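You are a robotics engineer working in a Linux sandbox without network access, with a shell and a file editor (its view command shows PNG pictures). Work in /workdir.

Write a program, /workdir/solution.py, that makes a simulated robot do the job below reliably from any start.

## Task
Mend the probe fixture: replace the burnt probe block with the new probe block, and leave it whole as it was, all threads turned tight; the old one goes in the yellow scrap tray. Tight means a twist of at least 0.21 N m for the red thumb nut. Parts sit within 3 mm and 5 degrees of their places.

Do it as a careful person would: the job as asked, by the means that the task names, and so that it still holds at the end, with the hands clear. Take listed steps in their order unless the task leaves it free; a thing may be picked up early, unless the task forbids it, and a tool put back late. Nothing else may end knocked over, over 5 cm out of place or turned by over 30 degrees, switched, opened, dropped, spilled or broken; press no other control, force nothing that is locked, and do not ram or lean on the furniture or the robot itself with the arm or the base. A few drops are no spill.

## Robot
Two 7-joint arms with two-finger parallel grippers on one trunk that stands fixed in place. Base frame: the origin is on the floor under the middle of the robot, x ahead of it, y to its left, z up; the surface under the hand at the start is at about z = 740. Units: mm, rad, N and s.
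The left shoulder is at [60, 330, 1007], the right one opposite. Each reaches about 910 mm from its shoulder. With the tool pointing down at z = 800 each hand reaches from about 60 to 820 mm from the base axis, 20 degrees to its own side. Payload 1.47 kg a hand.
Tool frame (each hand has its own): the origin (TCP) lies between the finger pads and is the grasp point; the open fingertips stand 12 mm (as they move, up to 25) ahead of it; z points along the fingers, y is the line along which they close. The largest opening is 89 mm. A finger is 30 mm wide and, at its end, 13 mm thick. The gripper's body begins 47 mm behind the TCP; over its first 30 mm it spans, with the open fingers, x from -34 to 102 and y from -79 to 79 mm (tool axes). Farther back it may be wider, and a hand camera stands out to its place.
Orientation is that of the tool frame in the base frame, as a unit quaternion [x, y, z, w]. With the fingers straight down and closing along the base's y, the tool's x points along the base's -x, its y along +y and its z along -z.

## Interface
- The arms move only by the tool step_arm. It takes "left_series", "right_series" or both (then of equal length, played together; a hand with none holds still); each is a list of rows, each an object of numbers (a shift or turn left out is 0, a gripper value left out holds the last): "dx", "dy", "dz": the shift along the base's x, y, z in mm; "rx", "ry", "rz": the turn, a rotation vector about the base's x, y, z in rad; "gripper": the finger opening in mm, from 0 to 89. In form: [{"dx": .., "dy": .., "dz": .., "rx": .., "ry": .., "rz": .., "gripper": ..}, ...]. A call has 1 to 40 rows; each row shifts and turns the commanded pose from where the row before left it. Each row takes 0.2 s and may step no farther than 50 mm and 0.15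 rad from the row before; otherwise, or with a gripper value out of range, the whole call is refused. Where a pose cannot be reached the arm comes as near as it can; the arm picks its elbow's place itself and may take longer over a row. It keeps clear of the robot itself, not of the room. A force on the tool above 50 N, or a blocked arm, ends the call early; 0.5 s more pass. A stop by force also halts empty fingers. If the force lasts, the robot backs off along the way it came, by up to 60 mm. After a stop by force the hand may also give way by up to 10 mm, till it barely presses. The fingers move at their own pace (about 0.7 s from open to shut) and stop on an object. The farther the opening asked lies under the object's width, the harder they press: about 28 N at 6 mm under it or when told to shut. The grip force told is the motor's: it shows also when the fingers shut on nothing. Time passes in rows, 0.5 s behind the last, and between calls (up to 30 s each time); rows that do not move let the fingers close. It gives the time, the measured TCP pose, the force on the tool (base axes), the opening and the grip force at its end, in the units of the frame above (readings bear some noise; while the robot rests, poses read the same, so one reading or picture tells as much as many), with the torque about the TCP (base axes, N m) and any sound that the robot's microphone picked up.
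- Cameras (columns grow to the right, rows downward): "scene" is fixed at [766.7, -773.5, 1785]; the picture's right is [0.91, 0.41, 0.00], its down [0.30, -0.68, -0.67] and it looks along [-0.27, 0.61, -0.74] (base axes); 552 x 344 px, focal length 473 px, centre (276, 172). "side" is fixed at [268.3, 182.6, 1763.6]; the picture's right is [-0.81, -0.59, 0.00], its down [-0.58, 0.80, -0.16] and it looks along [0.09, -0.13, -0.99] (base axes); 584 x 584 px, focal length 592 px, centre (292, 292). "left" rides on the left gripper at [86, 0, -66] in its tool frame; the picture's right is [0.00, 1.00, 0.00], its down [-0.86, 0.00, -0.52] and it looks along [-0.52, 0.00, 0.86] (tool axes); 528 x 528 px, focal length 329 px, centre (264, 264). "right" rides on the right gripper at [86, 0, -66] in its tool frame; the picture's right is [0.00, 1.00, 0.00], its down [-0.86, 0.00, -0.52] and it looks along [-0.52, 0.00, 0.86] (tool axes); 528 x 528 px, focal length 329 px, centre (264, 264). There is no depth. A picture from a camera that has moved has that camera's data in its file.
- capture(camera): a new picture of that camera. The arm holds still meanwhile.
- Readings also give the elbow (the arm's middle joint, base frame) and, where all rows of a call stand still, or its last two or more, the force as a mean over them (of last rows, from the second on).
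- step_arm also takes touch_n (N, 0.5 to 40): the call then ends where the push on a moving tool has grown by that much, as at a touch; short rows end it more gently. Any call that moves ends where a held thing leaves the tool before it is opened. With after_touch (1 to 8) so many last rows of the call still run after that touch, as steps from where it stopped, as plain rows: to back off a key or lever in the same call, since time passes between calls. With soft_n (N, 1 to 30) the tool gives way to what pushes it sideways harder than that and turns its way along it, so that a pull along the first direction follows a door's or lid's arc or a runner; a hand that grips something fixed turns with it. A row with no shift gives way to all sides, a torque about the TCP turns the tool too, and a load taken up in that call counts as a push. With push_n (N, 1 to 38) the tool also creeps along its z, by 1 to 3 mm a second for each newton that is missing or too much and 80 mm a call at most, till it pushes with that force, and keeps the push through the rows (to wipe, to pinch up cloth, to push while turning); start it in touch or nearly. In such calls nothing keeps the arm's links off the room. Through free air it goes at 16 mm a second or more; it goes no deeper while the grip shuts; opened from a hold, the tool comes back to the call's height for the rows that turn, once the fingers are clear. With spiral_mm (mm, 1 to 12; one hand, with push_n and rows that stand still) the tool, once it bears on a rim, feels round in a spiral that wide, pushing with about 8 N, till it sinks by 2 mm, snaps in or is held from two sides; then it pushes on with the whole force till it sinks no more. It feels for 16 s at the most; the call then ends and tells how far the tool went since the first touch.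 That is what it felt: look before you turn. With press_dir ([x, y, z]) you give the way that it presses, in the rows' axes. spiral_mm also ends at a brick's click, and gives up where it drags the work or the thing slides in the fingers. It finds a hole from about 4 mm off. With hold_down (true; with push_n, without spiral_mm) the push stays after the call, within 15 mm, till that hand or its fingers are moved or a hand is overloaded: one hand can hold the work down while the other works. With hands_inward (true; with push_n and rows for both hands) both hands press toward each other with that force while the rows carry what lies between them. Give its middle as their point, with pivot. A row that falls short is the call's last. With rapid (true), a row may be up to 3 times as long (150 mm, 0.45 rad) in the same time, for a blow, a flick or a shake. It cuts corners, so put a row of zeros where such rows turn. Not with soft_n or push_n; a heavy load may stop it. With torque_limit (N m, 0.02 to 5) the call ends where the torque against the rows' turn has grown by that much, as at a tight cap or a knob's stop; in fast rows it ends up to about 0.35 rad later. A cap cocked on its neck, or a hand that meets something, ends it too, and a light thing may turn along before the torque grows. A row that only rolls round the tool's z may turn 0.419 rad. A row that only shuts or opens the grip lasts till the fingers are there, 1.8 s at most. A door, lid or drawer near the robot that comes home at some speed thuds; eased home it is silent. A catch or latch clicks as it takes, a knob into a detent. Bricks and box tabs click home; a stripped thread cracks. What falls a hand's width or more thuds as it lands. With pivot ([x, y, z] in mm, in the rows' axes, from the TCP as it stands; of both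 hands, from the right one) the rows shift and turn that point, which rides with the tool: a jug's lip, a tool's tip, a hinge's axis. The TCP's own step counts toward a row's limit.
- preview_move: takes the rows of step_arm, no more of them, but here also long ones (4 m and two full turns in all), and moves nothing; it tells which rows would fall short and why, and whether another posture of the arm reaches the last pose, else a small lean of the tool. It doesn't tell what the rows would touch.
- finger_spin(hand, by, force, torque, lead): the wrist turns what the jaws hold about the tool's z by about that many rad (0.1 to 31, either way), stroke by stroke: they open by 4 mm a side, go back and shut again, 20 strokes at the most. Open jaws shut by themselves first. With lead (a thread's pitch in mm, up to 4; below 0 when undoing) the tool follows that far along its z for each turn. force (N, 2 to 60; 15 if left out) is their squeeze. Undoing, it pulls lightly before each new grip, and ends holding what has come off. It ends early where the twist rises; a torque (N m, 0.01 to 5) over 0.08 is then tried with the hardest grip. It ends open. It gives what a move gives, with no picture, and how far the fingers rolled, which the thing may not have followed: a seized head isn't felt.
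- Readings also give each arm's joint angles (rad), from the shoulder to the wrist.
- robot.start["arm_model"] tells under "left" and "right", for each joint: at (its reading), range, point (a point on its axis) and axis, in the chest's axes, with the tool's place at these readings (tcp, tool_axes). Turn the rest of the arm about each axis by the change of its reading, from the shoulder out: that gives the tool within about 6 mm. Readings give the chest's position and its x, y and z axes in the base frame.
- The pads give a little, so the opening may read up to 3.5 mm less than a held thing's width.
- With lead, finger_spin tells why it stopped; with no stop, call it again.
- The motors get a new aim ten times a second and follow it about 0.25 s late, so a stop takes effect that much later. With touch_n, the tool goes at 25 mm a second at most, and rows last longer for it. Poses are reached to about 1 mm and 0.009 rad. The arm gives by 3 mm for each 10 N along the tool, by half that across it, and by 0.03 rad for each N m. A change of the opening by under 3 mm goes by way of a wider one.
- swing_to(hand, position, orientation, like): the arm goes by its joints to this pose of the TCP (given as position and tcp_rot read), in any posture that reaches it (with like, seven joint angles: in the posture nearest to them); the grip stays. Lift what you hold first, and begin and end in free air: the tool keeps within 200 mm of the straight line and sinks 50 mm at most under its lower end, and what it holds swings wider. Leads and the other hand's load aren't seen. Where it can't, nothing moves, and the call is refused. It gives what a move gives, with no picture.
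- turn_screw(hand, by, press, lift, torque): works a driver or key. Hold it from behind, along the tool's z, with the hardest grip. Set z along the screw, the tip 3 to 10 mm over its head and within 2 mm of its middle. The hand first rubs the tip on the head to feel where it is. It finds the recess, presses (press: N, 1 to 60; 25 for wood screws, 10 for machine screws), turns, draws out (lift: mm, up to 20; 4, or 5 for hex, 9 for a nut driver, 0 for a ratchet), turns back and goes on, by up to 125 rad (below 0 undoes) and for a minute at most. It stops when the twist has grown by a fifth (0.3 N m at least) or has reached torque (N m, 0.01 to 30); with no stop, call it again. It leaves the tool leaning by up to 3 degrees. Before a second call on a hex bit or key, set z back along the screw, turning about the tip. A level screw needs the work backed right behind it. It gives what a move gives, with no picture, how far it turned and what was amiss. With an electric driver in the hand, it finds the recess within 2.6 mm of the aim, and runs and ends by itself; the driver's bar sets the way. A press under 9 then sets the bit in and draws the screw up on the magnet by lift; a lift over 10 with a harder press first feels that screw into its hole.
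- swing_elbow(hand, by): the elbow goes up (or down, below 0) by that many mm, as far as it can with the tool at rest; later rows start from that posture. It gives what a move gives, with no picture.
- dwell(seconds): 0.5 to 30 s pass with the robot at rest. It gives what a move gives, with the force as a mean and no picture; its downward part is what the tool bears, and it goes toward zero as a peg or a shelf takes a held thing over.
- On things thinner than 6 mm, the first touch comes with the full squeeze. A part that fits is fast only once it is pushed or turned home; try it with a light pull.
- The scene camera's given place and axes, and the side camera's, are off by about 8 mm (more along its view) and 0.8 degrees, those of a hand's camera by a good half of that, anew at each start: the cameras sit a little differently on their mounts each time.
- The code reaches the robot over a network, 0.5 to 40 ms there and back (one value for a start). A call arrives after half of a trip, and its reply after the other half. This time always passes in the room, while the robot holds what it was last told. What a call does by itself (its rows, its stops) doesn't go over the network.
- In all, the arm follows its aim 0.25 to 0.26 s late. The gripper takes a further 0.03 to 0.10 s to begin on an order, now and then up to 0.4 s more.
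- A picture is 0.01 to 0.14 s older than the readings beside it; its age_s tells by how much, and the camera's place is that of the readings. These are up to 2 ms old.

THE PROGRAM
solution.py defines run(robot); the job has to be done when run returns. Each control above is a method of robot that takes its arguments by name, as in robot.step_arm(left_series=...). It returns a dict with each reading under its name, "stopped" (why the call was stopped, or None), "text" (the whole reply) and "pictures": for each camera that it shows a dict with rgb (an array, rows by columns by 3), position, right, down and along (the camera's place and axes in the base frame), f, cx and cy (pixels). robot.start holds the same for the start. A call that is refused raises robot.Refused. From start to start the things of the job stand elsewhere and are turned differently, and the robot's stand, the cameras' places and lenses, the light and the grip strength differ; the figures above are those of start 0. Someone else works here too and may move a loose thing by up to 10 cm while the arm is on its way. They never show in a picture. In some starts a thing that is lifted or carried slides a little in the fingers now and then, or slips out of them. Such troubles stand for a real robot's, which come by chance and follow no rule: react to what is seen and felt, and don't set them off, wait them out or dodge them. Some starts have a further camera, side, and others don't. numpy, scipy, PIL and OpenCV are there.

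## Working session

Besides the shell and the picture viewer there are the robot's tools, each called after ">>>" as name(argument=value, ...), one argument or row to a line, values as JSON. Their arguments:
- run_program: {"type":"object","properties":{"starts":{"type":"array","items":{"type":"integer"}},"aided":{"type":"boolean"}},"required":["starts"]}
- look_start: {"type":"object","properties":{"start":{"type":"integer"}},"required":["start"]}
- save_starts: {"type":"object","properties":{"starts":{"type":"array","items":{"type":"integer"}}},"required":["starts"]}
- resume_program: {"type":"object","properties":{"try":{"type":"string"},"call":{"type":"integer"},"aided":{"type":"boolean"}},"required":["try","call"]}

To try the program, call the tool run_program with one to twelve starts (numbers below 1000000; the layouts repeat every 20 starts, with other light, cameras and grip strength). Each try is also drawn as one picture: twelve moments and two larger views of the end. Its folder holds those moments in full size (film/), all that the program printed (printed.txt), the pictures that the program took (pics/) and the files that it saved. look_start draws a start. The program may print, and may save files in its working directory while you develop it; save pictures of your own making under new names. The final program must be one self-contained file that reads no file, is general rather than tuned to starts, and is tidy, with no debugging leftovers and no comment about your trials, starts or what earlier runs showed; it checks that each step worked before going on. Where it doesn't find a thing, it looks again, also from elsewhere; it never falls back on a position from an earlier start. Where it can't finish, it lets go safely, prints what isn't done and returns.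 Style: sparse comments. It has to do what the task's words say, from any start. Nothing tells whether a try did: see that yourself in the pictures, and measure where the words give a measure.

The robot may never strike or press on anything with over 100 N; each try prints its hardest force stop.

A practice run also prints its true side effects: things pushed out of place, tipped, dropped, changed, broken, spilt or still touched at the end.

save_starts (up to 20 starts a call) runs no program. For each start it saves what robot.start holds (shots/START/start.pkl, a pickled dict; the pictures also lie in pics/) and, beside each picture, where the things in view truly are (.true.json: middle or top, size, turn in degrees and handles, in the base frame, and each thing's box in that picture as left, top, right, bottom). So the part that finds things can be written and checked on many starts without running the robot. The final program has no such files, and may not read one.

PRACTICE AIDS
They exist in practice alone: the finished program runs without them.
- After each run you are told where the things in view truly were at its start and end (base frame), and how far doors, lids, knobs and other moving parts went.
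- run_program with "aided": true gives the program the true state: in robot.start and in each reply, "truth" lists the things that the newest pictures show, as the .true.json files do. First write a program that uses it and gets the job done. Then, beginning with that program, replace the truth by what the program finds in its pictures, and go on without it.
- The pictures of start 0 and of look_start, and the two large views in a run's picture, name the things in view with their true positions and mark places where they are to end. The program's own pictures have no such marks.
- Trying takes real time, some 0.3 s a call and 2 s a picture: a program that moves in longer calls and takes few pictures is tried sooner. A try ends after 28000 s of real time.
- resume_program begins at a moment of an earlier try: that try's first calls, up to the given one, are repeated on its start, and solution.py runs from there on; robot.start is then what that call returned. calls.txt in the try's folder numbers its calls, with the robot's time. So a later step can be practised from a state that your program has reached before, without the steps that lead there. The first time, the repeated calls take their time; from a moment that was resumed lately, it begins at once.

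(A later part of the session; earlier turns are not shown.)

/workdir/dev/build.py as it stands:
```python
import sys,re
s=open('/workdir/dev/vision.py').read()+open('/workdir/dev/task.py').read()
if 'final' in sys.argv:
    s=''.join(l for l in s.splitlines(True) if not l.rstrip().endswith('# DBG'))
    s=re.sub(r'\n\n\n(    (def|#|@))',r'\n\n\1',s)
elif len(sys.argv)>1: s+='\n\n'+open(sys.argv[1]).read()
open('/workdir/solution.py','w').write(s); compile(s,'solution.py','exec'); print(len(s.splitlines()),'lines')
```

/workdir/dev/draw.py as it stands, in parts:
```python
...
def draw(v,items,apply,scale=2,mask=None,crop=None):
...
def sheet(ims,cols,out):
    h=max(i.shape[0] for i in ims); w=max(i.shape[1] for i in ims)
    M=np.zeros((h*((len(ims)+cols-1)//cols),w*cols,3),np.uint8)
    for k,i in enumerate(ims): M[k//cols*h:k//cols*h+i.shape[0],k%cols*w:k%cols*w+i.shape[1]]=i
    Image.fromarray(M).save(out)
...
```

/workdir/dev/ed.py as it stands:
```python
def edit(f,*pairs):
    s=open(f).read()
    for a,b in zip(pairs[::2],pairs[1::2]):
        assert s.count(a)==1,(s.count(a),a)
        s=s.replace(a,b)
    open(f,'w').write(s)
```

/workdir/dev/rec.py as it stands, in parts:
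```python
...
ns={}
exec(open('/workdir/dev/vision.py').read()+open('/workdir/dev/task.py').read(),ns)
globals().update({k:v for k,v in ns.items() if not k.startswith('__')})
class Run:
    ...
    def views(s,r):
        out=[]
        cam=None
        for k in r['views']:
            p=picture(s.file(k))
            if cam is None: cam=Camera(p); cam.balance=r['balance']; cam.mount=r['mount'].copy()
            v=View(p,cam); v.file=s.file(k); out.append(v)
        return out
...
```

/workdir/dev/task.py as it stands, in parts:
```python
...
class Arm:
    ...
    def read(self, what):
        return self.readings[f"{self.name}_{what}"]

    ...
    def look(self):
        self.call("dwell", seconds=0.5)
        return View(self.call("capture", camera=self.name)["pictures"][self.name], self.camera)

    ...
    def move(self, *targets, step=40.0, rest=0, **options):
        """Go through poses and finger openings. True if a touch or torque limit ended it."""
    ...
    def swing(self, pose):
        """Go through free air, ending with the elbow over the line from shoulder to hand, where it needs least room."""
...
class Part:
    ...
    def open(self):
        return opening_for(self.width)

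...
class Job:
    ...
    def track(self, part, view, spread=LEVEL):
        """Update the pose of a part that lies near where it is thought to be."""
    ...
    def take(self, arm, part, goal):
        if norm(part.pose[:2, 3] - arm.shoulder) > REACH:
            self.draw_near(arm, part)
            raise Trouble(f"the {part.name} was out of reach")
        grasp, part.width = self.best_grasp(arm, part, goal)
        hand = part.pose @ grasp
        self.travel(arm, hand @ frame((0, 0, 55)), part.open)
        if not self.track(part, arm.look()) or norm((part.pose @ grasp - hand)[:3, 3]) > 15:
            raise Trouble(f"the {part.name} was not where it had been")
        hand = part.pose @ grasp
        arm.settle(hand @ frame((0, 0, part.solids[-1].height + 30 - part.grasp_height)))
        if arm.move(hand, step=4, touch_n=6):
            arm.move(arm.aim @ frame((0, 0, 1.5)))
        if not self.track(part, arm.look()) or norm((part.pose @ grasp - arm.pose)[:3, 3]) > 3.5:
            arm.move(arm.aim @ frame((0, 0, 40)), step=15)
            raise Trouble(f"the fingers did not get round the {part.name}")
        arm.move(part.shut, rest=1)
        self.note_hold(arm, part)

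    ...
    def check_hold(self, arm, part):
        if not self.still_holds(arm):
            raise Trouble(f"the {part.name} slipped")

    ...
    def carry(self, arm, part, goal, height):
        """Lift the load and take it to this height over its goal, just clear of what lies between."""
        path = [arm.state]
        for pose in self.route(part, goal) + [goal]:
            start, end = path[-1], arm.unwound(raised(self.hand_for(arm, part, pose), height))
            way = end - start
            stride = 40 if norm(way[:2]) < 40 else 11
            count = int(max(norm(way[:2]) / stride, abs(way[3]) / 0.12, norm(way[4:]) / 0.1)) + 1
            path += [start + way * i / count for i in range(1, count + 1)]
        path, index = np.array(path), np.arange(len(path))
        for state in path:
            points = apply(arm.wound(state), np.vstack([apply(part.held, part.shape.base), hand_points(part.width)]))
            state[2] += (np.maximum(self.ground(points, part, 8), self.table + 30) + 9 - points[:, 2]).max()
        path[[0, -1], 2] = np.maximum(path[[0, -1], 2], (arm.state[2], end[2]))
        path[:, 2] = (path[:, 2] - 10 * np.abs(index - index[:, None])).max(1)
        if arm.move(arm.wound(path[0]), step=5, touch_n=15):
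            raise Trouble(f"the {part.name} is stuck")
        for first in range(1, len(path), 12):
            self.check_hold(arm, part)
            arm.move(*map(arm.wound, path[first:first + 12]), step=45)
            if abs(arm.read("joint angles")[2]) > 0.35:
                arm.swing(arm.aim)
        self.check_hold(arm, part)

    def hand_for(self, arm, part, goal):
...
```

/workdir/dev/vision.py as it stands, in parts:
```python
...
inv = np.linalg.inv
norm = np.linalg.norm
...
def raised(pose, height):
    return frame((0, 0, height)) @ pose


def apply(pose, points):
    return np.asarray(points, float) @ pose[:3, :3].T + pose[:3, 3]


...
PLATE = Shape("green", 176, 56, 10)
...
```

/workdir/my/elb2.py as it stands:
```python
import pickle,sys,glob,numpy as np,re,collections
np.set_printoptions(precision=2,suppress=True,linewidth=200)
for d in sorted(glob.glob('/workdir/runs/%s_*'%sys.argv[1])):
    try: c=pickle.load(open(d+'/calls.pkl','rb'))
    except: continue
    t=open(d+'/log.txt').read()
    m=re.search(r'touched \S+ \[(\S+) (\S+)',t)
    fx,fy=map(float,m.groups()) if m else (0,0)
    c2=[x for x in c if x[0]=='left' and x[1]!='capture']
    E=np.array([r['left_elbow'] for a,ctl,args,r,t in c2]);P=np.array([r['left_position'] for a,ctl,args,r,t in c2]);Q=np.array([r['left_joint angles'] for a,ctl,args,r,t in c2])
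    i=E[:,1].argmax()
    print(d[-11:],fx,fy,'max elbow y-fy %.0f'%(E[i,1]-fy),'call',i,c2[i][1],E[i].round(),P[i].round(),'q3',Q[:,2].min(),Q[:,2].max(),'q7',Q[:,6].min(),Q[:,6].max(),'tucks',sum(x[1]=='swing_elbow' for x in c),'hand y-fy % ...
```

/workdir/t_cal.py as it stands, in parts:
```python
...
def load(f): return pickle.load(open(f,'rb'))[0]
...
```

>>> run_program(
  starts=[112,113,115,116,117,119,100,102],
  aided=true,
)

```text
start 112: the program ran to its end; ended at 525 s after 345 calls; force stops 0; side effects: none; picture: runs/028_start112/film.png
truly, at the start (base frame, mm): new probe block middle [535.0, 210.0, 758.0], turned 136.0 degrees; guard plate middle [497.0, 20.0, 817.0], turned -90.0 degrees; red thumb nut middle [497.0, 92.0, 832.0], turned -90.0 degrees; red thumb nut middle [497.0, -52.0, 832.0], turned -90.0 degrees; burnt probe block middle [497.0, 20.0, 808.0], turned -90.0 degrees; scrap tray top [497.0, -260.0, 744.0], turned -90.0 degrees; leaflet middle [736.0, 129.0, 873.0], turned -93.0 degrees; yellow scrap tray middle [497.0, -260.0, 754.0], turned -90.0 degrees
truly, at the end (base frame, mm): new probe block middle [497.0, 20.0, 808.0], turned -90.0 degrees; guard plate middle [498.0, 19.0, 817.0], turned -90.0 degrees; red thumb nut middle [550.0, 92.0, 799.0], turned -77.0 degrees; red thumb nut middle [549.0, -52.0, 799.0], turned -64.0 degrees; burnt probe block middle [496.0, -259.0, 762.0], turned -90.0 degrees; scrap tray top [497.0, -260.0, 744.0], turned -90.0 degrees; blue power relay middle [547.0, -460.0, 755.0], turned -78.0 degrees; yellow scrap tray middle [497.0, -260.0, 754.0], turned -90.0 degrees; leaflet middle [736.0, 129.0, 873.0], turned -93.0 degrees
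265 drop guard plate 24
swing refused
swing refused
swing refused
swing refused
354 the fingers did not get round the burnt block
475 drop guard plate 5
The new block is fitted, both nuts are tight and the burnt block is in the scrap tray.

start 113: the program ran to its end; ended at 513 s after 335 calls; force stops 0; side effects: none; picture: runs/028_start113/film.png
truly, at the start (base frame, mm): new probe block middle [628.0, 349.0, 758.0], turned -124.0 degrees; guard plate middle [497.0, 20.0, 817.0], turned -90.0 degrees; red thumb nut middle [497.0, 92.0, 832.0], turned -90.0 degrees; red thumb nut middle [497.0, -52.0, 832.0], turned -90.0 degrees; burnt probe block middle [497.0, 20.0, 808.0], turned -90.0 degrees; scrap tray top [497.0, -260.0, 744.0], turned -90.0 degrees; yellow scrap tray middle [497.0, -260.0, 754.0], turned -90.0 degrees
truly, at the end (base frame, mm): new probe block middle [497.0, 20.0, 808.0], turned -90.0 degrees; guard plate middle [498.0, 19.0, 817.0], turned -90.0 degrees; red thumb nut middle [550.0, 92.0, 799.0], turned -77.0 degrees; red thumb nut middle [550.0, -52.0, 799.0], turned -64.0 degrees; burnt probe block middle [497.0, -260.0, 762.0], turned -90.0 degrees; scrap tray top [497.0, -260.0, 744.0], turned -90.0 degrees; blue power relay middle [547.0, -460.0, 755.0], turned -78.0 degrees; yellow scrap tray middle [497.0, -260.0, 754.0], turned -90.0 degrees
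262 drop guard plate 14
291 the fingers did not close on the guard plate
463 drop guard plate 14
The new block is fitted, both nuts are tight and the burnt block is in the scrap tray.

start 115: the program ran to its end; ended at 484 s after 308 calls; force stops 0; side effects: none; picture: runs/028_start115/film.png
truly, at the start (base frame, mm): new probe block middle [470.0, 127.0, 758.0], turned 16.0 degrees; guard plate middle [397.0, -130.0, 817.0], turned -90.0 degrees; red thumb nut middle [397.0, -58.0, 832.0], turned -90.0 degrees; red thumb nut middle [397.0, -202.0, 832.0], turned -90.0 degrees; burnt probe block middle [397.0, -130.0, 808.0], turned -90.0 degrees; scrap tray top [397.0, -410.0, 744.0], turned -90.0 degrees; yellow scrap tray middle [397.0, -410.0, 754.0], turned -90.0 degrees; leaflet middle [645.0, -267.0, 873.0], turned -93.0 degrees; blue power relay middle [447.0, -610.0, 755.0], turned -78.0 degrees
truly, at the end (base frame, mm): new probe block middle [397.0, -130.0, 808.0], turned -90.0 degrees; guard plate middle [398.0, -130.0, 817.0], turned -90.0 degrees; red thumb nut middle [449.0, -58.0, 799.0], turned -59.0 degrees; red thumb nut middle [451.0, -202.0, 799.0], turned -50.0 degrees; burnt probe block middle [397.0, -410.0, 762.0], turned -90.0 degrees; scrap tray top [397.0, -410.0, 744.0], turned -90.0 degrees; blue power relay middle [447.0, -610.0, 755.0], turned -78.0 degrees; yellow scrap tray middle [397.0, -410.0, 754.0], turned -90.0 degrees
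264 drop guard plate 13
428 the guard plate slipped
The new block is fitted, both nuts are tight and the burnt block is in the scrap tray.

start 116: the program ran to its end; ended at 481 s after 311 calls; force stops 0; side effects: none; picture: runs/028_start116/film.png
truly, at the start (base frame, mm): new probe block middle [496.0, 270.0, 758.0], turned -13.0 degrees; guard plate middle [497.0, -30.0, 817.0], turned -90.0 degrees; red thumb nut middle [497.0, 42.0, 832.0], turned -90.0 degrees; red thumb nut middle [497.0, -102.0, 832.0], turned -90.0 degrees; burnt probe block middle [497.0, -30.0, 808.0], turned -90.0 degrees; scrap tray top [497.0, -310.0, 744.0], turned -90.0 degrees; yellow scrap tray middle [497.0, -310.0, 754.0], turned -90.0 degrees; blue power relay middle [547.0, -510.0, 755.0], turned -78.0 degrees
truly, at the end (base frame, mm): new probe block middle [497.0, -30.0, 808.0], turned -90.0 degrees; guard plate middle [496.0, -30.0, 817.0], turned -90.0 degrees; red thumb nut middle [548.0, 42.0, 799.0], turned -69.0 degrees; red thumb nut middle [549.0, -102.0, 799.0], turned -65.0 degrees; burnt probe block middle [497.0, -312.0, 762.0], turned -90.0 degrees; scrap tray top [497.0, -310.0, 744.0], turned -90.0 degrees; blue power relay middle [547.0, -510.0, 755.0], turned -78.0 degrees; yellow scrap tray middle [497.0, -310.0, 754.0], turned -90.0 degrees
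261 drop guard plate 23
427 stopped in row 7 (left hand): the held thing left the tool; the comman
The new block is fitted, both nuts are tight and the burnt block is in the scrap tray.

start 117: the program ran to its end; ended at 562 s after 368 calls; force stops 0; side effects: none; picture: runs/028_start117/film.png
truly, at the start (base frame, mm): new probe block middle [298.0, 199.0, 758.0], turned 148.0 degrees; guard plate middle [397.0, -30.0, 817.0], turned -90.0 degrees; red thumb nut middle [397.0, 42.0, 832.0], turned -90.0 degrees; red thumb nut middle [397.0, -102.0, 832.0], turned -90.0 degrees; burnt probe block middle [397.0, -30.0, 808.0], turned -90.0 degrees; scrap tray top [397.0, -310.0, 744.0], turned -90.0 degrees; yellow scrap tray middle [397.0, -310.0, 754.0], turned -90.0 degrees; leaflet middle [648.0, -142.0, 873.0], turned -72.0 degrees
truly, at the end (base frame, mm): new probe block middle [397.0, -30.0, 808.0], turned -90.0 degrees; guard plate middle [396.0, -29.0, 817.0], turned -90.0 degrees; red thumb nut middle [450.0, 43.0, 799.0], turned -64.0 degrees; red thumb nut middle [448.0, -102.0, 799.0], turned -52.0 degrees; burnt probe block middle [397.0, -310.0, 762.0], turned -90.0 degrees; scrap tray top [397.0, -310.0, 744.0], turned -90.0 degrees; blue power relay middle [447.0, -510.0, 755.0], turned -78.0 degrees; yellow scrap tray middle [397.0, -310.0, 754.0], turned -90.0 degrees
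261 drop guard plate 24
437 drop guard plate 19
477 the guard plate was not where it had been
The new block is fitted, both nuts are tight and the burnt block is in the scrap tray.

start 119: the program ran to its end; ended at 502 s after 325 calls; force stops 0; side effects: none; picture: runs/028_start119/film.png
truly, at the start (base frame, mm): new probe block middle [461.0, 370.0, 758.0], turned -93.0 degrees; guard plate middle [397.0, 20.0, 817.0], turned -90.0 degrees; red thumb nut middle [397.0, 92.0, 832.0], turned -90.0 degrees; red thumb nut middle [397.0, -52.0, 832.0], turned -90.0 degrees; burnt probe block middle [397.0, 20.0, 808.0], turned -90.0 degrees; scrap tray top [397.0, -260.0, 744.0], turned -90.0 degrees; yellow scrap tray middle [397.0, -260.0, 754.0], turned -90.0 degrees; leaflet middle [663.0, -113.0, 873.0], turned -93.0 degrees
truly, at the end (base frame, mm): new probe block middle [397.0, 20.0, 808.0], turned -90.0 degrees; guard plate middle [397.0, 19.0, 817.0], turned -90.0 degrees; red thumb nut middle [450.0, 91.0, 799.0], turned -73.0 degrees; red thumb nut middle [449.0, -51.0, 799.0], turned -61.0 degrees; burnt probe block middle [397.0, -261.0, 762.0], turned -90.0 degrees; scrap tray top [397.0, -260.0, 744.0], turned -90.0 degrees; blue power relay middle [447.0, -460.0, 755.0], turned -78.0 degrees; yellow scrap tray middle [397.0, -260.0, 754.0], turned -90.0 degrees
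264 drop guard plate 14
452 drop guard plate 5
The new block is fitted, both nuts are tight and the burnt block is in the scrap tray.

start 100: the program ran to its end; ended at 524 s after 340 calls; force stops 0; side effects: none; picture: runs/028_start100/film.png
truly, at the start (base frame, mm): new probe block middle [496.0, 316.0, 758.0], turned 66.0 degrees; guard plate middle [447.0, 20.0, 817.0], turned -90.0 degrees; red thumb nut middle [447.0, 92.0, 832.0], turned -90.0 degrees; red thumb nut middle [447.0, -52.0, 832.0], turned -90.0 degrees; burnt probe block middle [447.0, 20.0, 808.0], turned -90.0 degrees; scrap tray top [447.0, -260.0, 744.0], turned -90.0 degrees; yellow scrap tray middle [447.0, -260.0, 754.0], turned -90.0 degrees; leaflet middle [733.0, 12.0, 873.0], turned -106.0 degrees
truly, at the end (base frame, mm): new probe block middle [447.0, 20.0, 808.0], turned -90.0 degrees; guard plate middle [447.0, 20.0, 817.0], turned -90.0 degrees; red thumb nut middle [500.0, 92.0, 799.0], turned 66.0 degrees; red thumb nut middle [501.0, -51.0, 799.0], turned -60.0 degrees; burnt probe block middle [447.0, -259.0, 762.0], turned -90.0 degrees; scrap tray top [447.0, -260.0, 744.0], turned -90.0 degrees; blue power relay middle [497.0, -460.0, 755.0], turned -78.0 degrees; yellow scrap tray middle [447.0, -260.0, 754.0], turned -90.0 degrees
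273 drop guard plate 15
358 the fingers did not get round the burnt block
476 drop guard plate 12
The new block is fitted, both nuts are tight and the burnt block is in the scrap tray.

start 102: the program ran to its end; ended at 657 s after 447 calls; force stops 0; side effects: none; picture: runs/028_start102/film.png
truly, at the start (base frame, mm): new probe block middle [475.0, 231.0, 758.0], turned 127.0 degrees; guard plate middle [547.0, 20.0, 817.0], turned -90.0 degrees; red thumb nut middle [547.0, 92.0, 832.0], turned -90.0 degrees; red thumb nut middle [547.0, -52.0, 832.0], turned -90.0 degrees; burnt probe block middle [547.0, 20.0, 808.0], turned -90.0 degrees; scrap tray top [547.0, -260.0, 744.0], turned -90.0 degrees; yellow scrap tray middle [547.0, -260.0, 754.0], turned -90.0 degrees
truly, at the end (base frame, mm): new probe block middle [547.0, 20.0, 808.0], turned -90.0 degrees; guard plate middle [548.0, 21.0, 817.0], turned -90.0 degrees; red thumb nut middle [599.0, 92.0, 799.0], turned -78.0 degrees; red thumb nut middle [602.0, -53.0, 799.0], turned 178.0 degrees; burnt probe block middle [546.0, -259.0, 762.0], turned -90.0 degrees; scrap tray top [547.0, -260.0, 744.0], turned -90.0 degrees; blue power relay middle [597.0, -460.0, 755.0], turned -78.0 degrees; yellow scrap tray middle [547.0, -260.0, 754.0], turned -90.0 degrees
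269 drop guard plate 14
299 the fingers did not get round the guard plate
388 stopped in row 8 (right hand): the held thing left the tool; the comma
464 stopped in row 12 (left hand): the held thing left the tool; the comma
538 drop guard plate 17
603 stopped in row 12 (left hand): the held thing left the tool; the comma
The new block is fitted, both nuts are tight and the burnt block is in the scrap tray.
```

```bash
cd /workdir && grep -h -A12 "DROP" runs/028_start*/log.txt | grep -e RECOV -e grasp | cut -c1-100 | paste - - | sed 's/RECOVERED guard plate//; s/grasp guard plate//'; for s in 112 100; do grep -B4 -A0 "not get round the burnt" runs/028_start$s/log.txt| cut -c1-150; done;  grep -B4 -A0 "not close" runs/028_start113/log.txt| cut -c1-150; grep -B8 -A0 "not where" runs/028_start117/log.txt| cut -c1-150;  grep -B4 -A0 "not get round" runs/028_start102/log.txt| cut -c1-150; grep -A22 -m1 DROP runs/028_start112/log.txt | grep -v candid | cut -c1-130; grep -B8 "slipped" runs/028_start115/log.txt | cut -c1-130
```

```text
288  [17.9 45.9 9.9 y-0.2 t24.6]	288    [0.0 0.0 27.0 y0.0 t0.0] 11.91 -0.85
490  [19.7 5.4 39.2 y1.2 t5.3]	490    [0.0 0.0 24.0 y0.0 t0.0] 0.36 -0.90
283  [11.2 65.0 2.8 y6.3 t13.2]	283    [12.0 0.0 27.0 y0.0 t0.0] 8.93 -0.85
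552  [18.5 30.3 17.5 y0.1 t41.7]	552    [0.0 -21.5 27.0 y0.0 t0.0] 10.55 -1.00
280  [21.7 25.4 19.5 y-1.8 t47.2]	280    [0.0 -21.5 27.0 y0.0 t0.0] 12.39 -0.98
489  [0.1 1.3 33.4 y1.0 t13.3]	489    [0.0 0.0 24.0 y0.0 t0.0] 0.38 -0.92
276  [15.5 47.0 10.5 y-0.1 t23.7]	276    [0.0 0.0 27.0 y0.0 t0.0] 11.88 -0.91
477  [20.2 42.7 11.0 y-0.0 t26.0]	477    [0.0 0.0 27.0 y0.0 t0.0] 12.92 -0.93
279  [12.6 40.4 11.7 y0.1 t27.4]	279    [0.0 0.0 27.0 y0.0 t0.0] 5.50 -0.56
275  [15.8 41.7 11.5 y-0.0 t27.1]	275    [0.0 0.0 27.0 y0.0 t0.0] 6.69 -0.84
276  [15.1 31.9 17.3 y0.0 t40.2]	276    [0.0 -21.5 27.0 y0.0 t0.0] 11.48 -0.72
467  [10.0 43.3 11.8 y0.1 t26.4]	467    [0.0 0.0 27.0 y0.0 t0.0] 7.50 -0.75
336 found scrap tray [497.2 -259.3 739.6 y89.9 t0.1]
336   grasp burnt block [0.0 0.0 35.5 y180.0 t0.0] 0.46 -0.90
346   track burnt block [498.2 20.0 790.2 y90.1 t0.2] 0.92
353   track burnt block [498.4 21.3 790.5 y90.5 t0.6] 0.75
354 TROUBLE the fingers did not get round the burnt block
343 found scrap tray [448.0 -259.8 740.0 y90.0 t0.0]
343   grasp burnt block [0.0 0.0 35.5 y180.0 t0.0] 0.45 -0.84
352   track burnt block [446.5 19.4 791.3 y89.5 t0.2] 0.88
357   track burnt block [446.6 17.8 790.2 y89.8 t0.2] 0.69
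358 TROUBLE the fingers did not get round the burnt block
276 spot [458.0 340.1 740.2 y89.9 t0.0] 341.91
276   grasp guard plate [0.0 0.0 27.0 y0.0 t0.0] 11.88 -0.91
286   track guard plate [450.8 35.8 801.0 y89.8 t23.6] 0.99
289   track guard plate [450.5 36.1 801.0 y89.8 t23.6] 0.99
291 TROUBLE the fingers did not close on the guard plate
466   candidate guard plate [364.7 30.1 790.1 y90.0 t0.0] [365.8 41.9 807.1 y89.9 t40.6] 0.59 True [6, 2, -2]
466   candidate guard plate [364.7 -53.9 790.1 y90.0 t0.0] [365.7 -67.9 807.3 y89.9 t40.6] 0.59 True [-2, 5, -2]
466   candidate guard plate [427.7 -25.9 790.1 y0.0 t0.0] [426.9 -20.5 791.2 y-0.1 t0.0] 0.18 True [-6, 2, -6]
466   candidate guard plate [427.7 37.1 790.1 y0.0 t0.0] [427.1 48.0 792.4 y0.0 t1.6] 0.17 True [-6, -6, -6]
466 found guard plate [365.8 -13.0 807.3 y89.9 t40.7]
466 RECOVERED guard plate [16.2 31.2 17.3 y-0.2 t40.8]
466   grasp guard plate [0.0 -21.5 27.0 y0.0 t0.0] 10.60 -0.73
477   track guard plate [365.8 -13.0 807.3 y89.9 t40.7] 0.00
477 TROUBLE the guard plate was not where it had been
283 spot [647.5 339.6 740.1 y90.0 t0.0] 344.11
283   grasp guard plate [12.0 0.0 27.0 y0.0 t0.0] 8.93 -0.85
293   track guard plate [483.4 30.7 792.6 y96.2 t13.1] 0.49
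297   track guard plate [483.0 31.5 792.7 y96.3 t13.1] 0.39
299 TROUBLE the fingers did not get round the guard plate
265 DROP ('guard plate', False) [22.8 7.5 53.1 y-0.0 t0.2]
265 TROUBLE drop guard plate 24
280 found guard plate [471.7 42.3 809.7 y88.3 t47.3]
280 RECOVERED guard plate [21.7 25.4 19.5 y-1.8 t47.2]
280 spot [456.5 400.7 740.4 y90.1 t0.0] 468.76
280   grasp guard plate [0.0 -21.5 27.0 y0.0 t0.0] 12.39 -0.98
289   track guard plate [472.0 42.1 810.5 y88.4 t47.2] 0.96
294   track guard plate [471.9 42.2 810.6 y88.4 t47.1] 0.96
296   holds guard plate [0.4 21.5 -26.8 y0.0 t0.1] 12.90 22.80
308   in hand [0.4 21.3 -27.0 y0.1 t0.2] 1.02 12.90 22.60
313   gap -0.51 [-0.1  0.2] [-1.3, -0.2, -0.7]
317   track guard plate [456.5 400.7 740.2 y90.3 t0.3] 1.00
317 == put the burnt block in the scrap tray elbows 1288.70 1282.10
336 right camera [497.6 20.4 790.3 y90.0 t0.0] 0.94 [-0.2 -0.2  6.5  0.5 -0.4 -0.8]
406   gap 0.14 [-0.  -0.4] [0.8, 0.3, 4.6]
406   gap 0.14 [-0.  -0.4] [0.8, 0.3, 4.6]
411   track new block [396.8 -131.2 790.7 y90.0 t0.5] 0.99
411 == refit the guard plate elbows 1254.30 1289.80
411   grasp guard plate [0.0 0.0 24.0 y0.0 t0.0] 0.31 0.17
419   track guard plate [416.4 270.2 739.8 y-179.8 t0.3] 0.99
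424   track guard plate [416.7 270.4 739.9 y-179.8 t0.3] 1.00
426   holds guard plate [-0.0 -0.0 -24.7 y0.0 t0.1] 56.00 25.00
428 TROUBLE the guard plate slipped
```

```bash
cd /workdir && cat > my/v117.py <<'E'
import sys; sys.path.insert(0,'/workdir/dev')
from rec import *
ims=[]
R=Run('028_start117')
f=[r for r in R.fits if r['by'] in('match','<genexpr>') and r['out'][1]==0 and r['model'][0][0]=='PLATE' and len(r['views'])==1]
r=f[0]; v=R.views(r)[0]; print(v.file,v.level); ims.append(draw(v,[(PLATE,r['out'][0])],apply,1.2,'green'))
R=Run('028_start102')
f=[r for r in R.fits if 0.3<r['out'][1]<0.5 and r['model'][0][0]=='PLATE' and len(r['views'])==1]
r=f[0]; v=R.views(r)[0]; print(v.file,v.level); ims.append(draw(v,[(PLATE,r['out'][0])],apply,1.2,'green'))
sheet(ims,2,'/workdir/my/v117.png')
for s,t0,t1 in ((112,345,355),(100,351,359)):
  c=pickle.load(open('/workdir/runs/028_start%d/calls.pkl'%s,'rb'))
  for x in c:
    r=x[3]
    if t0<r.get('time_s',0)<t1 and x[1]=='step_arm': print(s,x[1],x[2],r['right_position'],r['right_ft_force'],r['stopped'] and r['stopped'][:50],r['time_s'])
E
python3 my/v117.py; grep -n -i -B1 -A1 "refus" runs/028_start112/calls.txt | cut -c1-200; cat runs/028_start112/printed.txt | head
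```

```text
/workdir/runs/028_start117/pics/343_left.png 0.5647826
/workdir/runs/028_start102/pics/195_left.png 0.52739966
112 step_arm {'right_series': 1} [497.3, 21.7, 853.8] [0.2, -0.2, 0.9] None 347.2
112 step_arm {'right_series': 1} [498.0, 20.6, 857.0] [0.3, -0.7, -0.4] None 347.9
112 step_arm {'right_series': 1} [498.2, 20.5, 856.6] [0.3, -0.2, -0.2] None 348.6
112 step_arm {'right_series': 1} [498.9, 19.7, 856.6] [-0.6, -0.4, -0.3] None 349.4
112 step_arm {'right_series': 8, 'touch_n': 6} [498.7, 18.2, 825.6] [-0.5, 0.4, 0.1] None 351.5
112 step_arm {'right_series': 3} [500.3, 20.0, 866.7] [-0.1, 0.2, -0.1] None 354.0
112 step_arm {'right_series': 1} [500.2, 19.9, 866.4] [0.0, -0.4, -0.7] None 354.8
100 step_arm {'right_series': 1} [447.7, 20.6, 881.0] [-0.5, 0.4, 0.4] None 351.3
100 step_arm {'right_series': 1} [446.3, 19.6, 857.3] [-0.9, -0.3, 0.9] None 353.5
100 step_arm {'right_series': 8, 'touch_n': 6} [446.7, 20.7, 827.0] [-0.6, -0.4, 0.2] None 355.6
100 step_arm {'right_series': 3} [447.8, 20.5, 867.9] [-0.1, -0.3, -0.1] None 358.0
100 step_arm {'right_series': 1} [447.7, 20.6, 867.6] [0.6, -0.4, 0.2] None 358.7
265 drop guard plate 24
swing refused
swing refused
swing refused
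swing refused
354 the fingers did not get round the burnt block
475 drop guard plate 5
The new block is fitted, both nuts are tight and the burnt block is in the scrap tray.
```

View /workdir/my/v117.png

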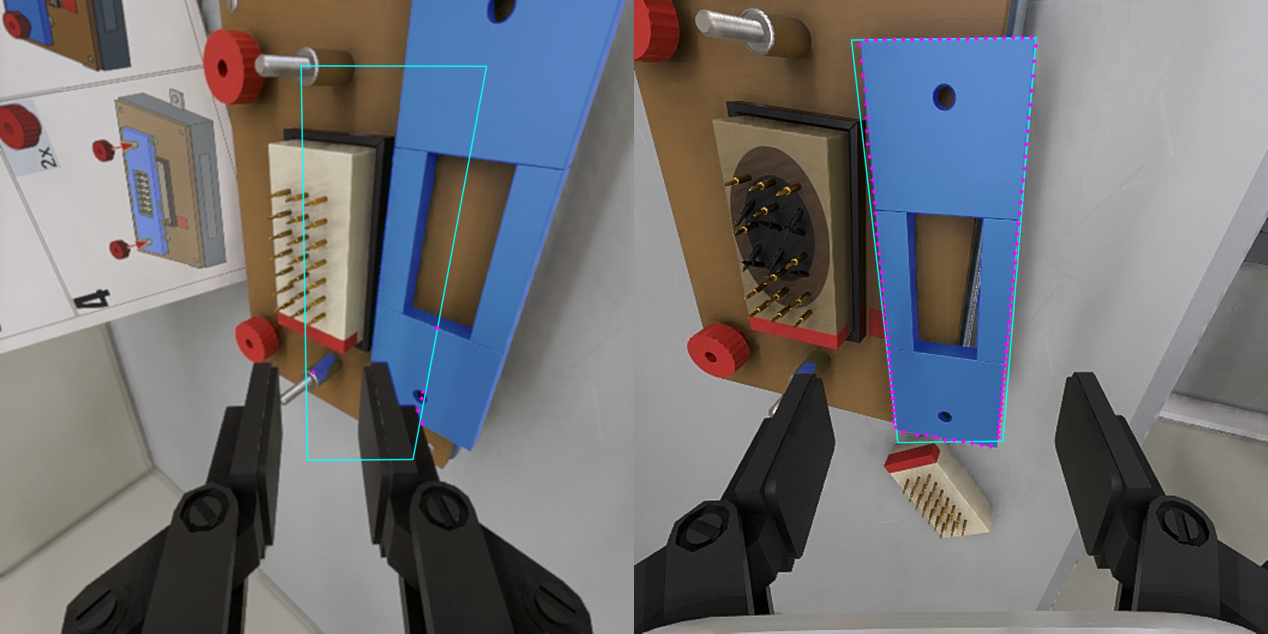

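```bash
cd /workdir && python3 - <<'E'
import pickle
c=pickle.load(open('/workdir/runs/028_start112/calls.pkl','rb'))
for x in c:
    r=x[3]
    if 278<r.get('time_s',0)<345 and x[1] in('step_arm','swing_to'): print(x[0],x[1],{k:v for k,v in x[2].items() if k in('left_series','right_series')},r[x[0]+'_position'],r[x[0]+'_joint angles'],r['time_s'])
E
```

```text
left swing_to {} [489.6, 43.4, 1044.8] [0.67, 0.129, -0.089, 1.662, 0.014, 1.353, 2.086] 278.7
left step_arm {'left_series': 1} [489.7, 43.4, 1044.8] [0.67, 0.129, -0.089, 1.662, 0.014, 1.353, 2.091] 284.6
left swing_to {} [425.9, 44.2, 884.7] [-0.625, -0.387, 1.344, 2.564, -1.312, 0.185, 0.48] 287.1
left step_arm {'left_series': 1} [427.0, 42.5, 882.4] [-0.658, -0.389, 1.379, 2.553, -1.328, 0.183, 0.499] 287.8
left step_arm {'left_series': 1} [455.2, 41.8, 856.1] [-1.038, -0.553, 1.656, 2.436, -1.534, -0.005, 0.756] 289.8
left step_arm {'left_series': 1} [455.5, 42.8, 855.2] [-1.038, -0.546, 1.663, 2.442, -1.506, 0.009, 0.735] 290.6
left step_arm {'left_series': 1} [455.6, 43.3, 856.1] [-1.038, -0.559, 1.653, 2.436, -1.541, -0.012, 0.764] 291.4
left step_arm {'left_series': 1} [455.2, 43.1, 855.7] [-1.038, -0.559, 1.655, 2.436, -1.539, -0.01, 0.763] 292.1
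left step_arm {'left_series': 4} [467.0, 41.8, 844.9] [-1.159, -0.588, 1.754, 2.363, -1.709, -0.03, 0.946] 293.4
left step_arm {'left_series': 2} [467.0, 42.1, 844.7] [-1.161, -0.588, 1.754, 2.363, -1.709, -0.03, 0.946] 295.8
left step_arm {'left_series': 4} [467.1, 40.7, 861.6] [-1.089, -0.499, 1.693, 2.416, -1.503, 0.033, 0.682] 297.3
left step_arm {'left_series': 12} [478.9, 107.6, 870.2] [-1.85, -0.201, 2.316, 2.169, 0.195, 0.841, -1.223] 300.2
left step_arm {'left_series': 12} [479.1, 237.9, 821.1] [-2.033, -0.169, 2.253, 2.381, 0.213, 0.661, -1.51] 303.2
left step_arm {'left_series': 12} [477.1, 368.2, 806.8] [-2.257, -0.199, 2.178, 2.423, 0.284, 0.621, -1.869] 306.2
left step_arm {'left_series': 3} [477.8, 399.2, 805.7] [-2.32, -0.23, 2.169, 2.403, 0.328, 0.63, -1.974] 307.3
left step_arm {'left_series': 8} [477.3, 399.5, 776.1] [-2.428, -0.319, 2.295, 2.405, 0.456, 0.564, -2.065] 310.7
left step_arm {'left_series': 1} [477.2, 399.6, 772.0] [-2.443, -0.335, 2.313, 2.4, 0.478, 0.565, -2.086] 311.5
left step_arm {'left_series': 6} [477.8, 400.6, 766.8] [-2.461, -0.354, 2.328, 2.393, 0.504, 0.562, -2.107] 313.1
left step_arm {'left_series': 1} [477.9, 400.6, 766.8] [-2.461, -0.354, 2.328, 2.395, 0.504, 0.562, -2.105] 314.0
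left step_arm {'left_series': 3} [477.2, 399.9, 789.6] [-2.386, -0.283, 2.241, 2.402, 0.407, 0.604, -2.035] 315.1
left step_arm {'left_series': 1} [475.3, 398.5, 816.2] [-2.293, -0.185, 2.135, 2.405, 0.269, 0.658, -1.934] 315.9
left step_arm {'left_series': 2} [477.1, 401.0, 884.7] [-2.164, 0.096, 2.002, 2.337, -0.108, 0.85, -1.656] 318.2
left swing_to {} [489.6, 370.6, 1039.8] [-0.143, -0.162, 0.045, 2.007, 0.009, 1.295, -1.806] 321.4
right swing_to {} [483.1, -33.3, 940.5] [0.443, 0.182, 0.18, 1.899, -0.035, 1.065, -2.243] 323.9
right swing_to {} [547.4, 60.7, 939.7] [0.641, 0.56, 0.047, 1.351, -0.023, 1.232, -0.894] 328.1
right swing_to {} [491.4, -35.0, 940.2] [0.749, 0.199, -0.159, 1.876, 0.037, 1.066, 0.496] 331.5
right swing_to {} [552.4, -11.6, 940.2] [0.609, 0.415, -0.044, 1.567, 0.019, 1.162, 1.99] 335.0
right step_arm {'right_series': 1} [552.4, -11.7, 940.6] [0.609, 0.415, -0.044, 1.569, 0.019, 1.161, 1.988] 340.1
right swing_to {} [496.8, 20.3, 885.6] [0.639, 0.38, 0.044, 1.784, -0.023, 0.981, -0.878] 344.0
```

```bash
cd /workdir && python3 my/elb2.py 028 | cut -c1-150; python3 - <<'E'
import sys; sys.path.insert(0,'dev')
from ed import edit
edit('dev/task.py',
'''        if not self.track(part, arm.look()) or norm((part.pose @ grasp - arm.pose)[:3, 3]) > 3.5:
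''','''        seen = self.track(part, arm.look())
        if not seen or (np.abs(inv(arm.aim) @ part.pose @ grasp)[:3, 3] > (6, 4, 3.5)).any():
''')
E
```

```text
28_start100 447.7 20.1 max elbow y-fy 332 call 199 dwell [ 209.  352. 1267.] [510. 440. 763.] q3 -0.414 0.464 q7 -2.269 2.246 tucks 0 hand y-fy 421
28_start102 547.7 19.6 max elbow y-fy 317 call 237 step_arm [ 280.  337. 1208.] [644. 337. 763.] q3 -0.777 0.435 q7 -2.262 2.166 tucks 0 hand y-fy 350
28_start112 497.2 20.7 max elbow y-fy 339 call 162 step_arm [  97.  360. 1302.] [477. 401. 885.] q3 -0.724 2.328 q7 -2.264 2.25 tucks 0 hand y-fy 381
28_start113 497.5 20.1 max elbow y-fy 320 call 176 step_arm [  76.  340. 1304.] [457. 340. 883.] q3 -0.728 0.483 q7 -2.267 2.251 tucks 0 hand y-fy 350
28_start115 397.1 -130.6 max elbow y-fy 474 call 156 step_arm [  41.  343. 1303.] [417. 271. 884.] q3 -0.759 0.524 q7 -2.231 2.461 tucks 0 hand y-fy 4
28_start116 496.4 -29.5 max elbow y-fy 368 call 154 step_arm [ 265.  338. 1225.] [635. 313. 790.] q3 -0.752 0.433 q7 -2.234 2.248 tucks 0 hand y-fy 35
28_start117 397.0 -29.2 max elbow y-fy 367 call 216 swing_to [  55.  338. 1304.] [ 363.   39. 1045.] q3 -0.522 1.274 q7 -2.269 2.473 tucks 0 hand y-fy
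28_start119 397.5 19.7 max elbow y-fy 333 call 174 step_arm [ 150.  353. 1292.] [461. 370. 777.] q3 -0.291 1.026 q7 -2.279 2.313 tucks 0 hand y-fy 354
```

```bash
cd /workdir && cat > my/dev_swing.py <<'E'
import pickle,glob,sys,numpy as np
from scipy.spatial.transform import Rotation as Ro
m=pickle.load(open('/workdir/shots/0/start.pkl','rb'))['arm_model']
def fk(side,q):
    a=m[side]; p=np.array(a['tcp'],float)
    for j in range(6,-1,-1):
        ax=np.array(a['axis'][j],float); pt=np.array(a['point'][j],float)
        p=pt+Ro.from_rotvec(ax/np.linalg.norm(ax)*(q[j]-a['at'][j])).apply(p-pt)
    return p
for d in sorted(sum([glob.glob('/workdir/runs/%s_*'%r) for r in sys.argv[1:]],[])):
    c=[x for x in pickle.load(open(d+'/calls.pkl','rb')) if x[1]!='capture']
    for a,b in zip(c,c[1:]):
        s=b[0]
        if b[1]=='swing_to' and np.linalg.norm(np.subtract(a[3][s+'_position'],b[3][s+'_position']))<5 and b[3][s+'_gripper_force']>5:
            q0,q1=np.array(a[3][s+'_joint angles']),np.array(b[3][s+'_joint angles'])
            print(d[-11:],s,np.round(b[3][s+'_position']),'q3 %.2f'%q0[2],'mid dev',np.round(fk(s,(q0+q1)/2)-(fk(s,q0)+fk(s,q1))/2,1),'dt %.1f'%(b[3]['time_s']-a[3]['time_s']))
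E
python3 my/dev_swing.py 024 028 | head -50
```

```text
24_start100 left [448.  21. 868.] q3 0.36 mid dev [ 0. -0. -0.] dt 0.7
24_start101 left [595. -52. 860.] q3 -0.40 mid dev [-1.1  2.2 -5.4] dt 1.2
24_start102 left [596. -52. 857.] q3 -0.45 mid dev [-1.8  2.7 -6.9] dt 1.2
24_start102 left [555.  73. 868.] q3 0.40 mid dev [-1.2  0.4 -3.4] dt 1.1
24_start103 left [344. 108. 843.] q3 0.36 mid dev [ 0.  -0.   0.1] dt 0.8
24_start103 left [387.  21. 843.] q3 0.50 mid dev [-0.9  1.  -3.1] dt 1.4
24_start103 left [396.  19. 867.] q3 0.37 mid dev [-0.1  0.1 -0.3] dt 1.1
24_start103 left [397. -53. 874.] q3 0.36 mid dev [-0. -0.  0.] dt 0.8
24_start104 left [594. -51. 860.] q3 -0.38 mid dev [-1.1  1.7 -4.4] dt 1.2
24_start105 left [ 448. -152.  851.] q3 -0.43 mid dev [-1.   2.7 -6.4] dt 1.2
24_start106 left [ 543. -156.  814.] q3 -0.38 mid dev [-1.3  2.1 -4.8] dt 1.1
24_start107 left [ 450. -151.  851.] q3 -0.40 mid dev [-0.9  2.2 -5.3] dt 1.2
24_start108 left [447.  20. 868.] q3 0.38 mid dev [ 0. -0.  0.] dt 0.8
24_start109 left [ 549. -103.  850.] q3 -0.40 mid dev [-1.4  2.3 -6. ] dt 1.2
24_start110 left [438. 379. 803.] q3 -0.37 mid dev [ 0. -0.  0.] dt 1.2
24_start110 left [345.  41. 842.] q3 0.52 mid dev [-0. -0.  0.] dt 1.2
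24_start110 left [398.  19. 842.] q3 0.48 mid dev [-2.8  2.5 -8.6] dt 1.8
24_start110 left [398.  18. 866.] q3 0.41 mid dev [-0.2  0.2 -0.7] dt 1.1
24_start111 left [545.  -1. 861.] q3 -0.36 mid dev [-1.   1.3 -3.8] dt 1.3
24_start111 left [486. 260. 814.] q3 0.49 mid dev [-0.7  0.2 -1.5] dt 1.2
28_start100 left [457. 272. 813.] q3 -0.36 mid dev [-0.2  0.  -0.3] dt 1.1
28_start100 left [396.  53. 843.] q3 0.46 mid dev [-0.2  0.1 -0.5] dt 1.2
28_start102 left [595. -51. 856.] q3 -0.43 mid dev [-1.1  2.7 -5.9] dt 1.2
28_start112 left [545. -51. 856.] q3 -0.36 mid dev [-1.2  1.7 -4.6] dt 1.1
28_start113 left [545. -52. 856.] q3 -0.39 mid dev [-1.3  2.  -5.4] dt 1.2
28_start115 left [ 450. -202.  850.] q3 -0.50 mid dev [-1.2  4.3 -9.2] dt 1.3
28_start115 right [ 359. -335.  815.] q3 -0.40 mid dev [ 0.4 -0.1  0.9] dt 1.0
28_start115 right [ 396. -411.  815.] q3 -0.84 mid dev [ 1.8 -1.1  4.3] dt 1.6
28_start115 left [345. -43. 842.] q3 0.45 mid dev [-0.   0.  -0.1] dt 0.8
28_start115 left [ 387. -129.  842.] q3 0.47 mid dev [-1.8  1.6 -5.3] dt 1.3
28_start115 left [395.  12. 868.] q3 0.37 mid dev [-0.2  0.2 -0.7] dt 1.0
28_start116 left [ 548. -102.  846.] q3 -0.38 mid dev [-1.5  2.1 -5.6] dt 1.2
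28_start117 left [398.  57. 869.] q3 0.81 mid dev [-0.1  0.3 -0.8] dt 1.6
28_start117 left [329. 164. 815.] q3 1.27 mid dev [ 5.2 -7.9 30.9] dt 1.9
28_start117 left [345.  81. 836.] q3 0.48 mid dev [ 0.2 -0.3  0.8] dt 1.2
28_start119 left [384. 104. 870.] q3 0.48 mid dev [ 0.3 -0.3  1.2] dt 1.4
28_start119 left [392. 264. 817.] q3 0.39 mid dev [ 0.3 -0.1  0.6] dt 1.0
28_start119 left [346. 151. 835.] q3 0.83 mid dev [ 2.5 -3.3 11. ] dt 1.9
```

```bash
cd /workdir && python3 - <<'E'
import sys; sys.path.insert(0,'dev')
from ed import edit
edit('dev/task.py',
'''            self.check_hold(arm, part)
            arm.move(*map(arm.wound, path[first:first + 12]), step=45)
            if abs(arm.read("joint angles")[2]) > 0.35:
                arm.swing(arm.aim)
''','''            self.check_hold(arm, part)
            if first > 1 and abs(arm.read("joint angles")[2]) > 0.7:
                arm.move(raised(arm.aim, 25))
                arm.swing(arm.aim)
            arm.move(*map(arm.wound, path[first:first + 12]), step=45)
''')
E
python3 dev/build.py dev/tail.py
```

```text
1101 lines
```

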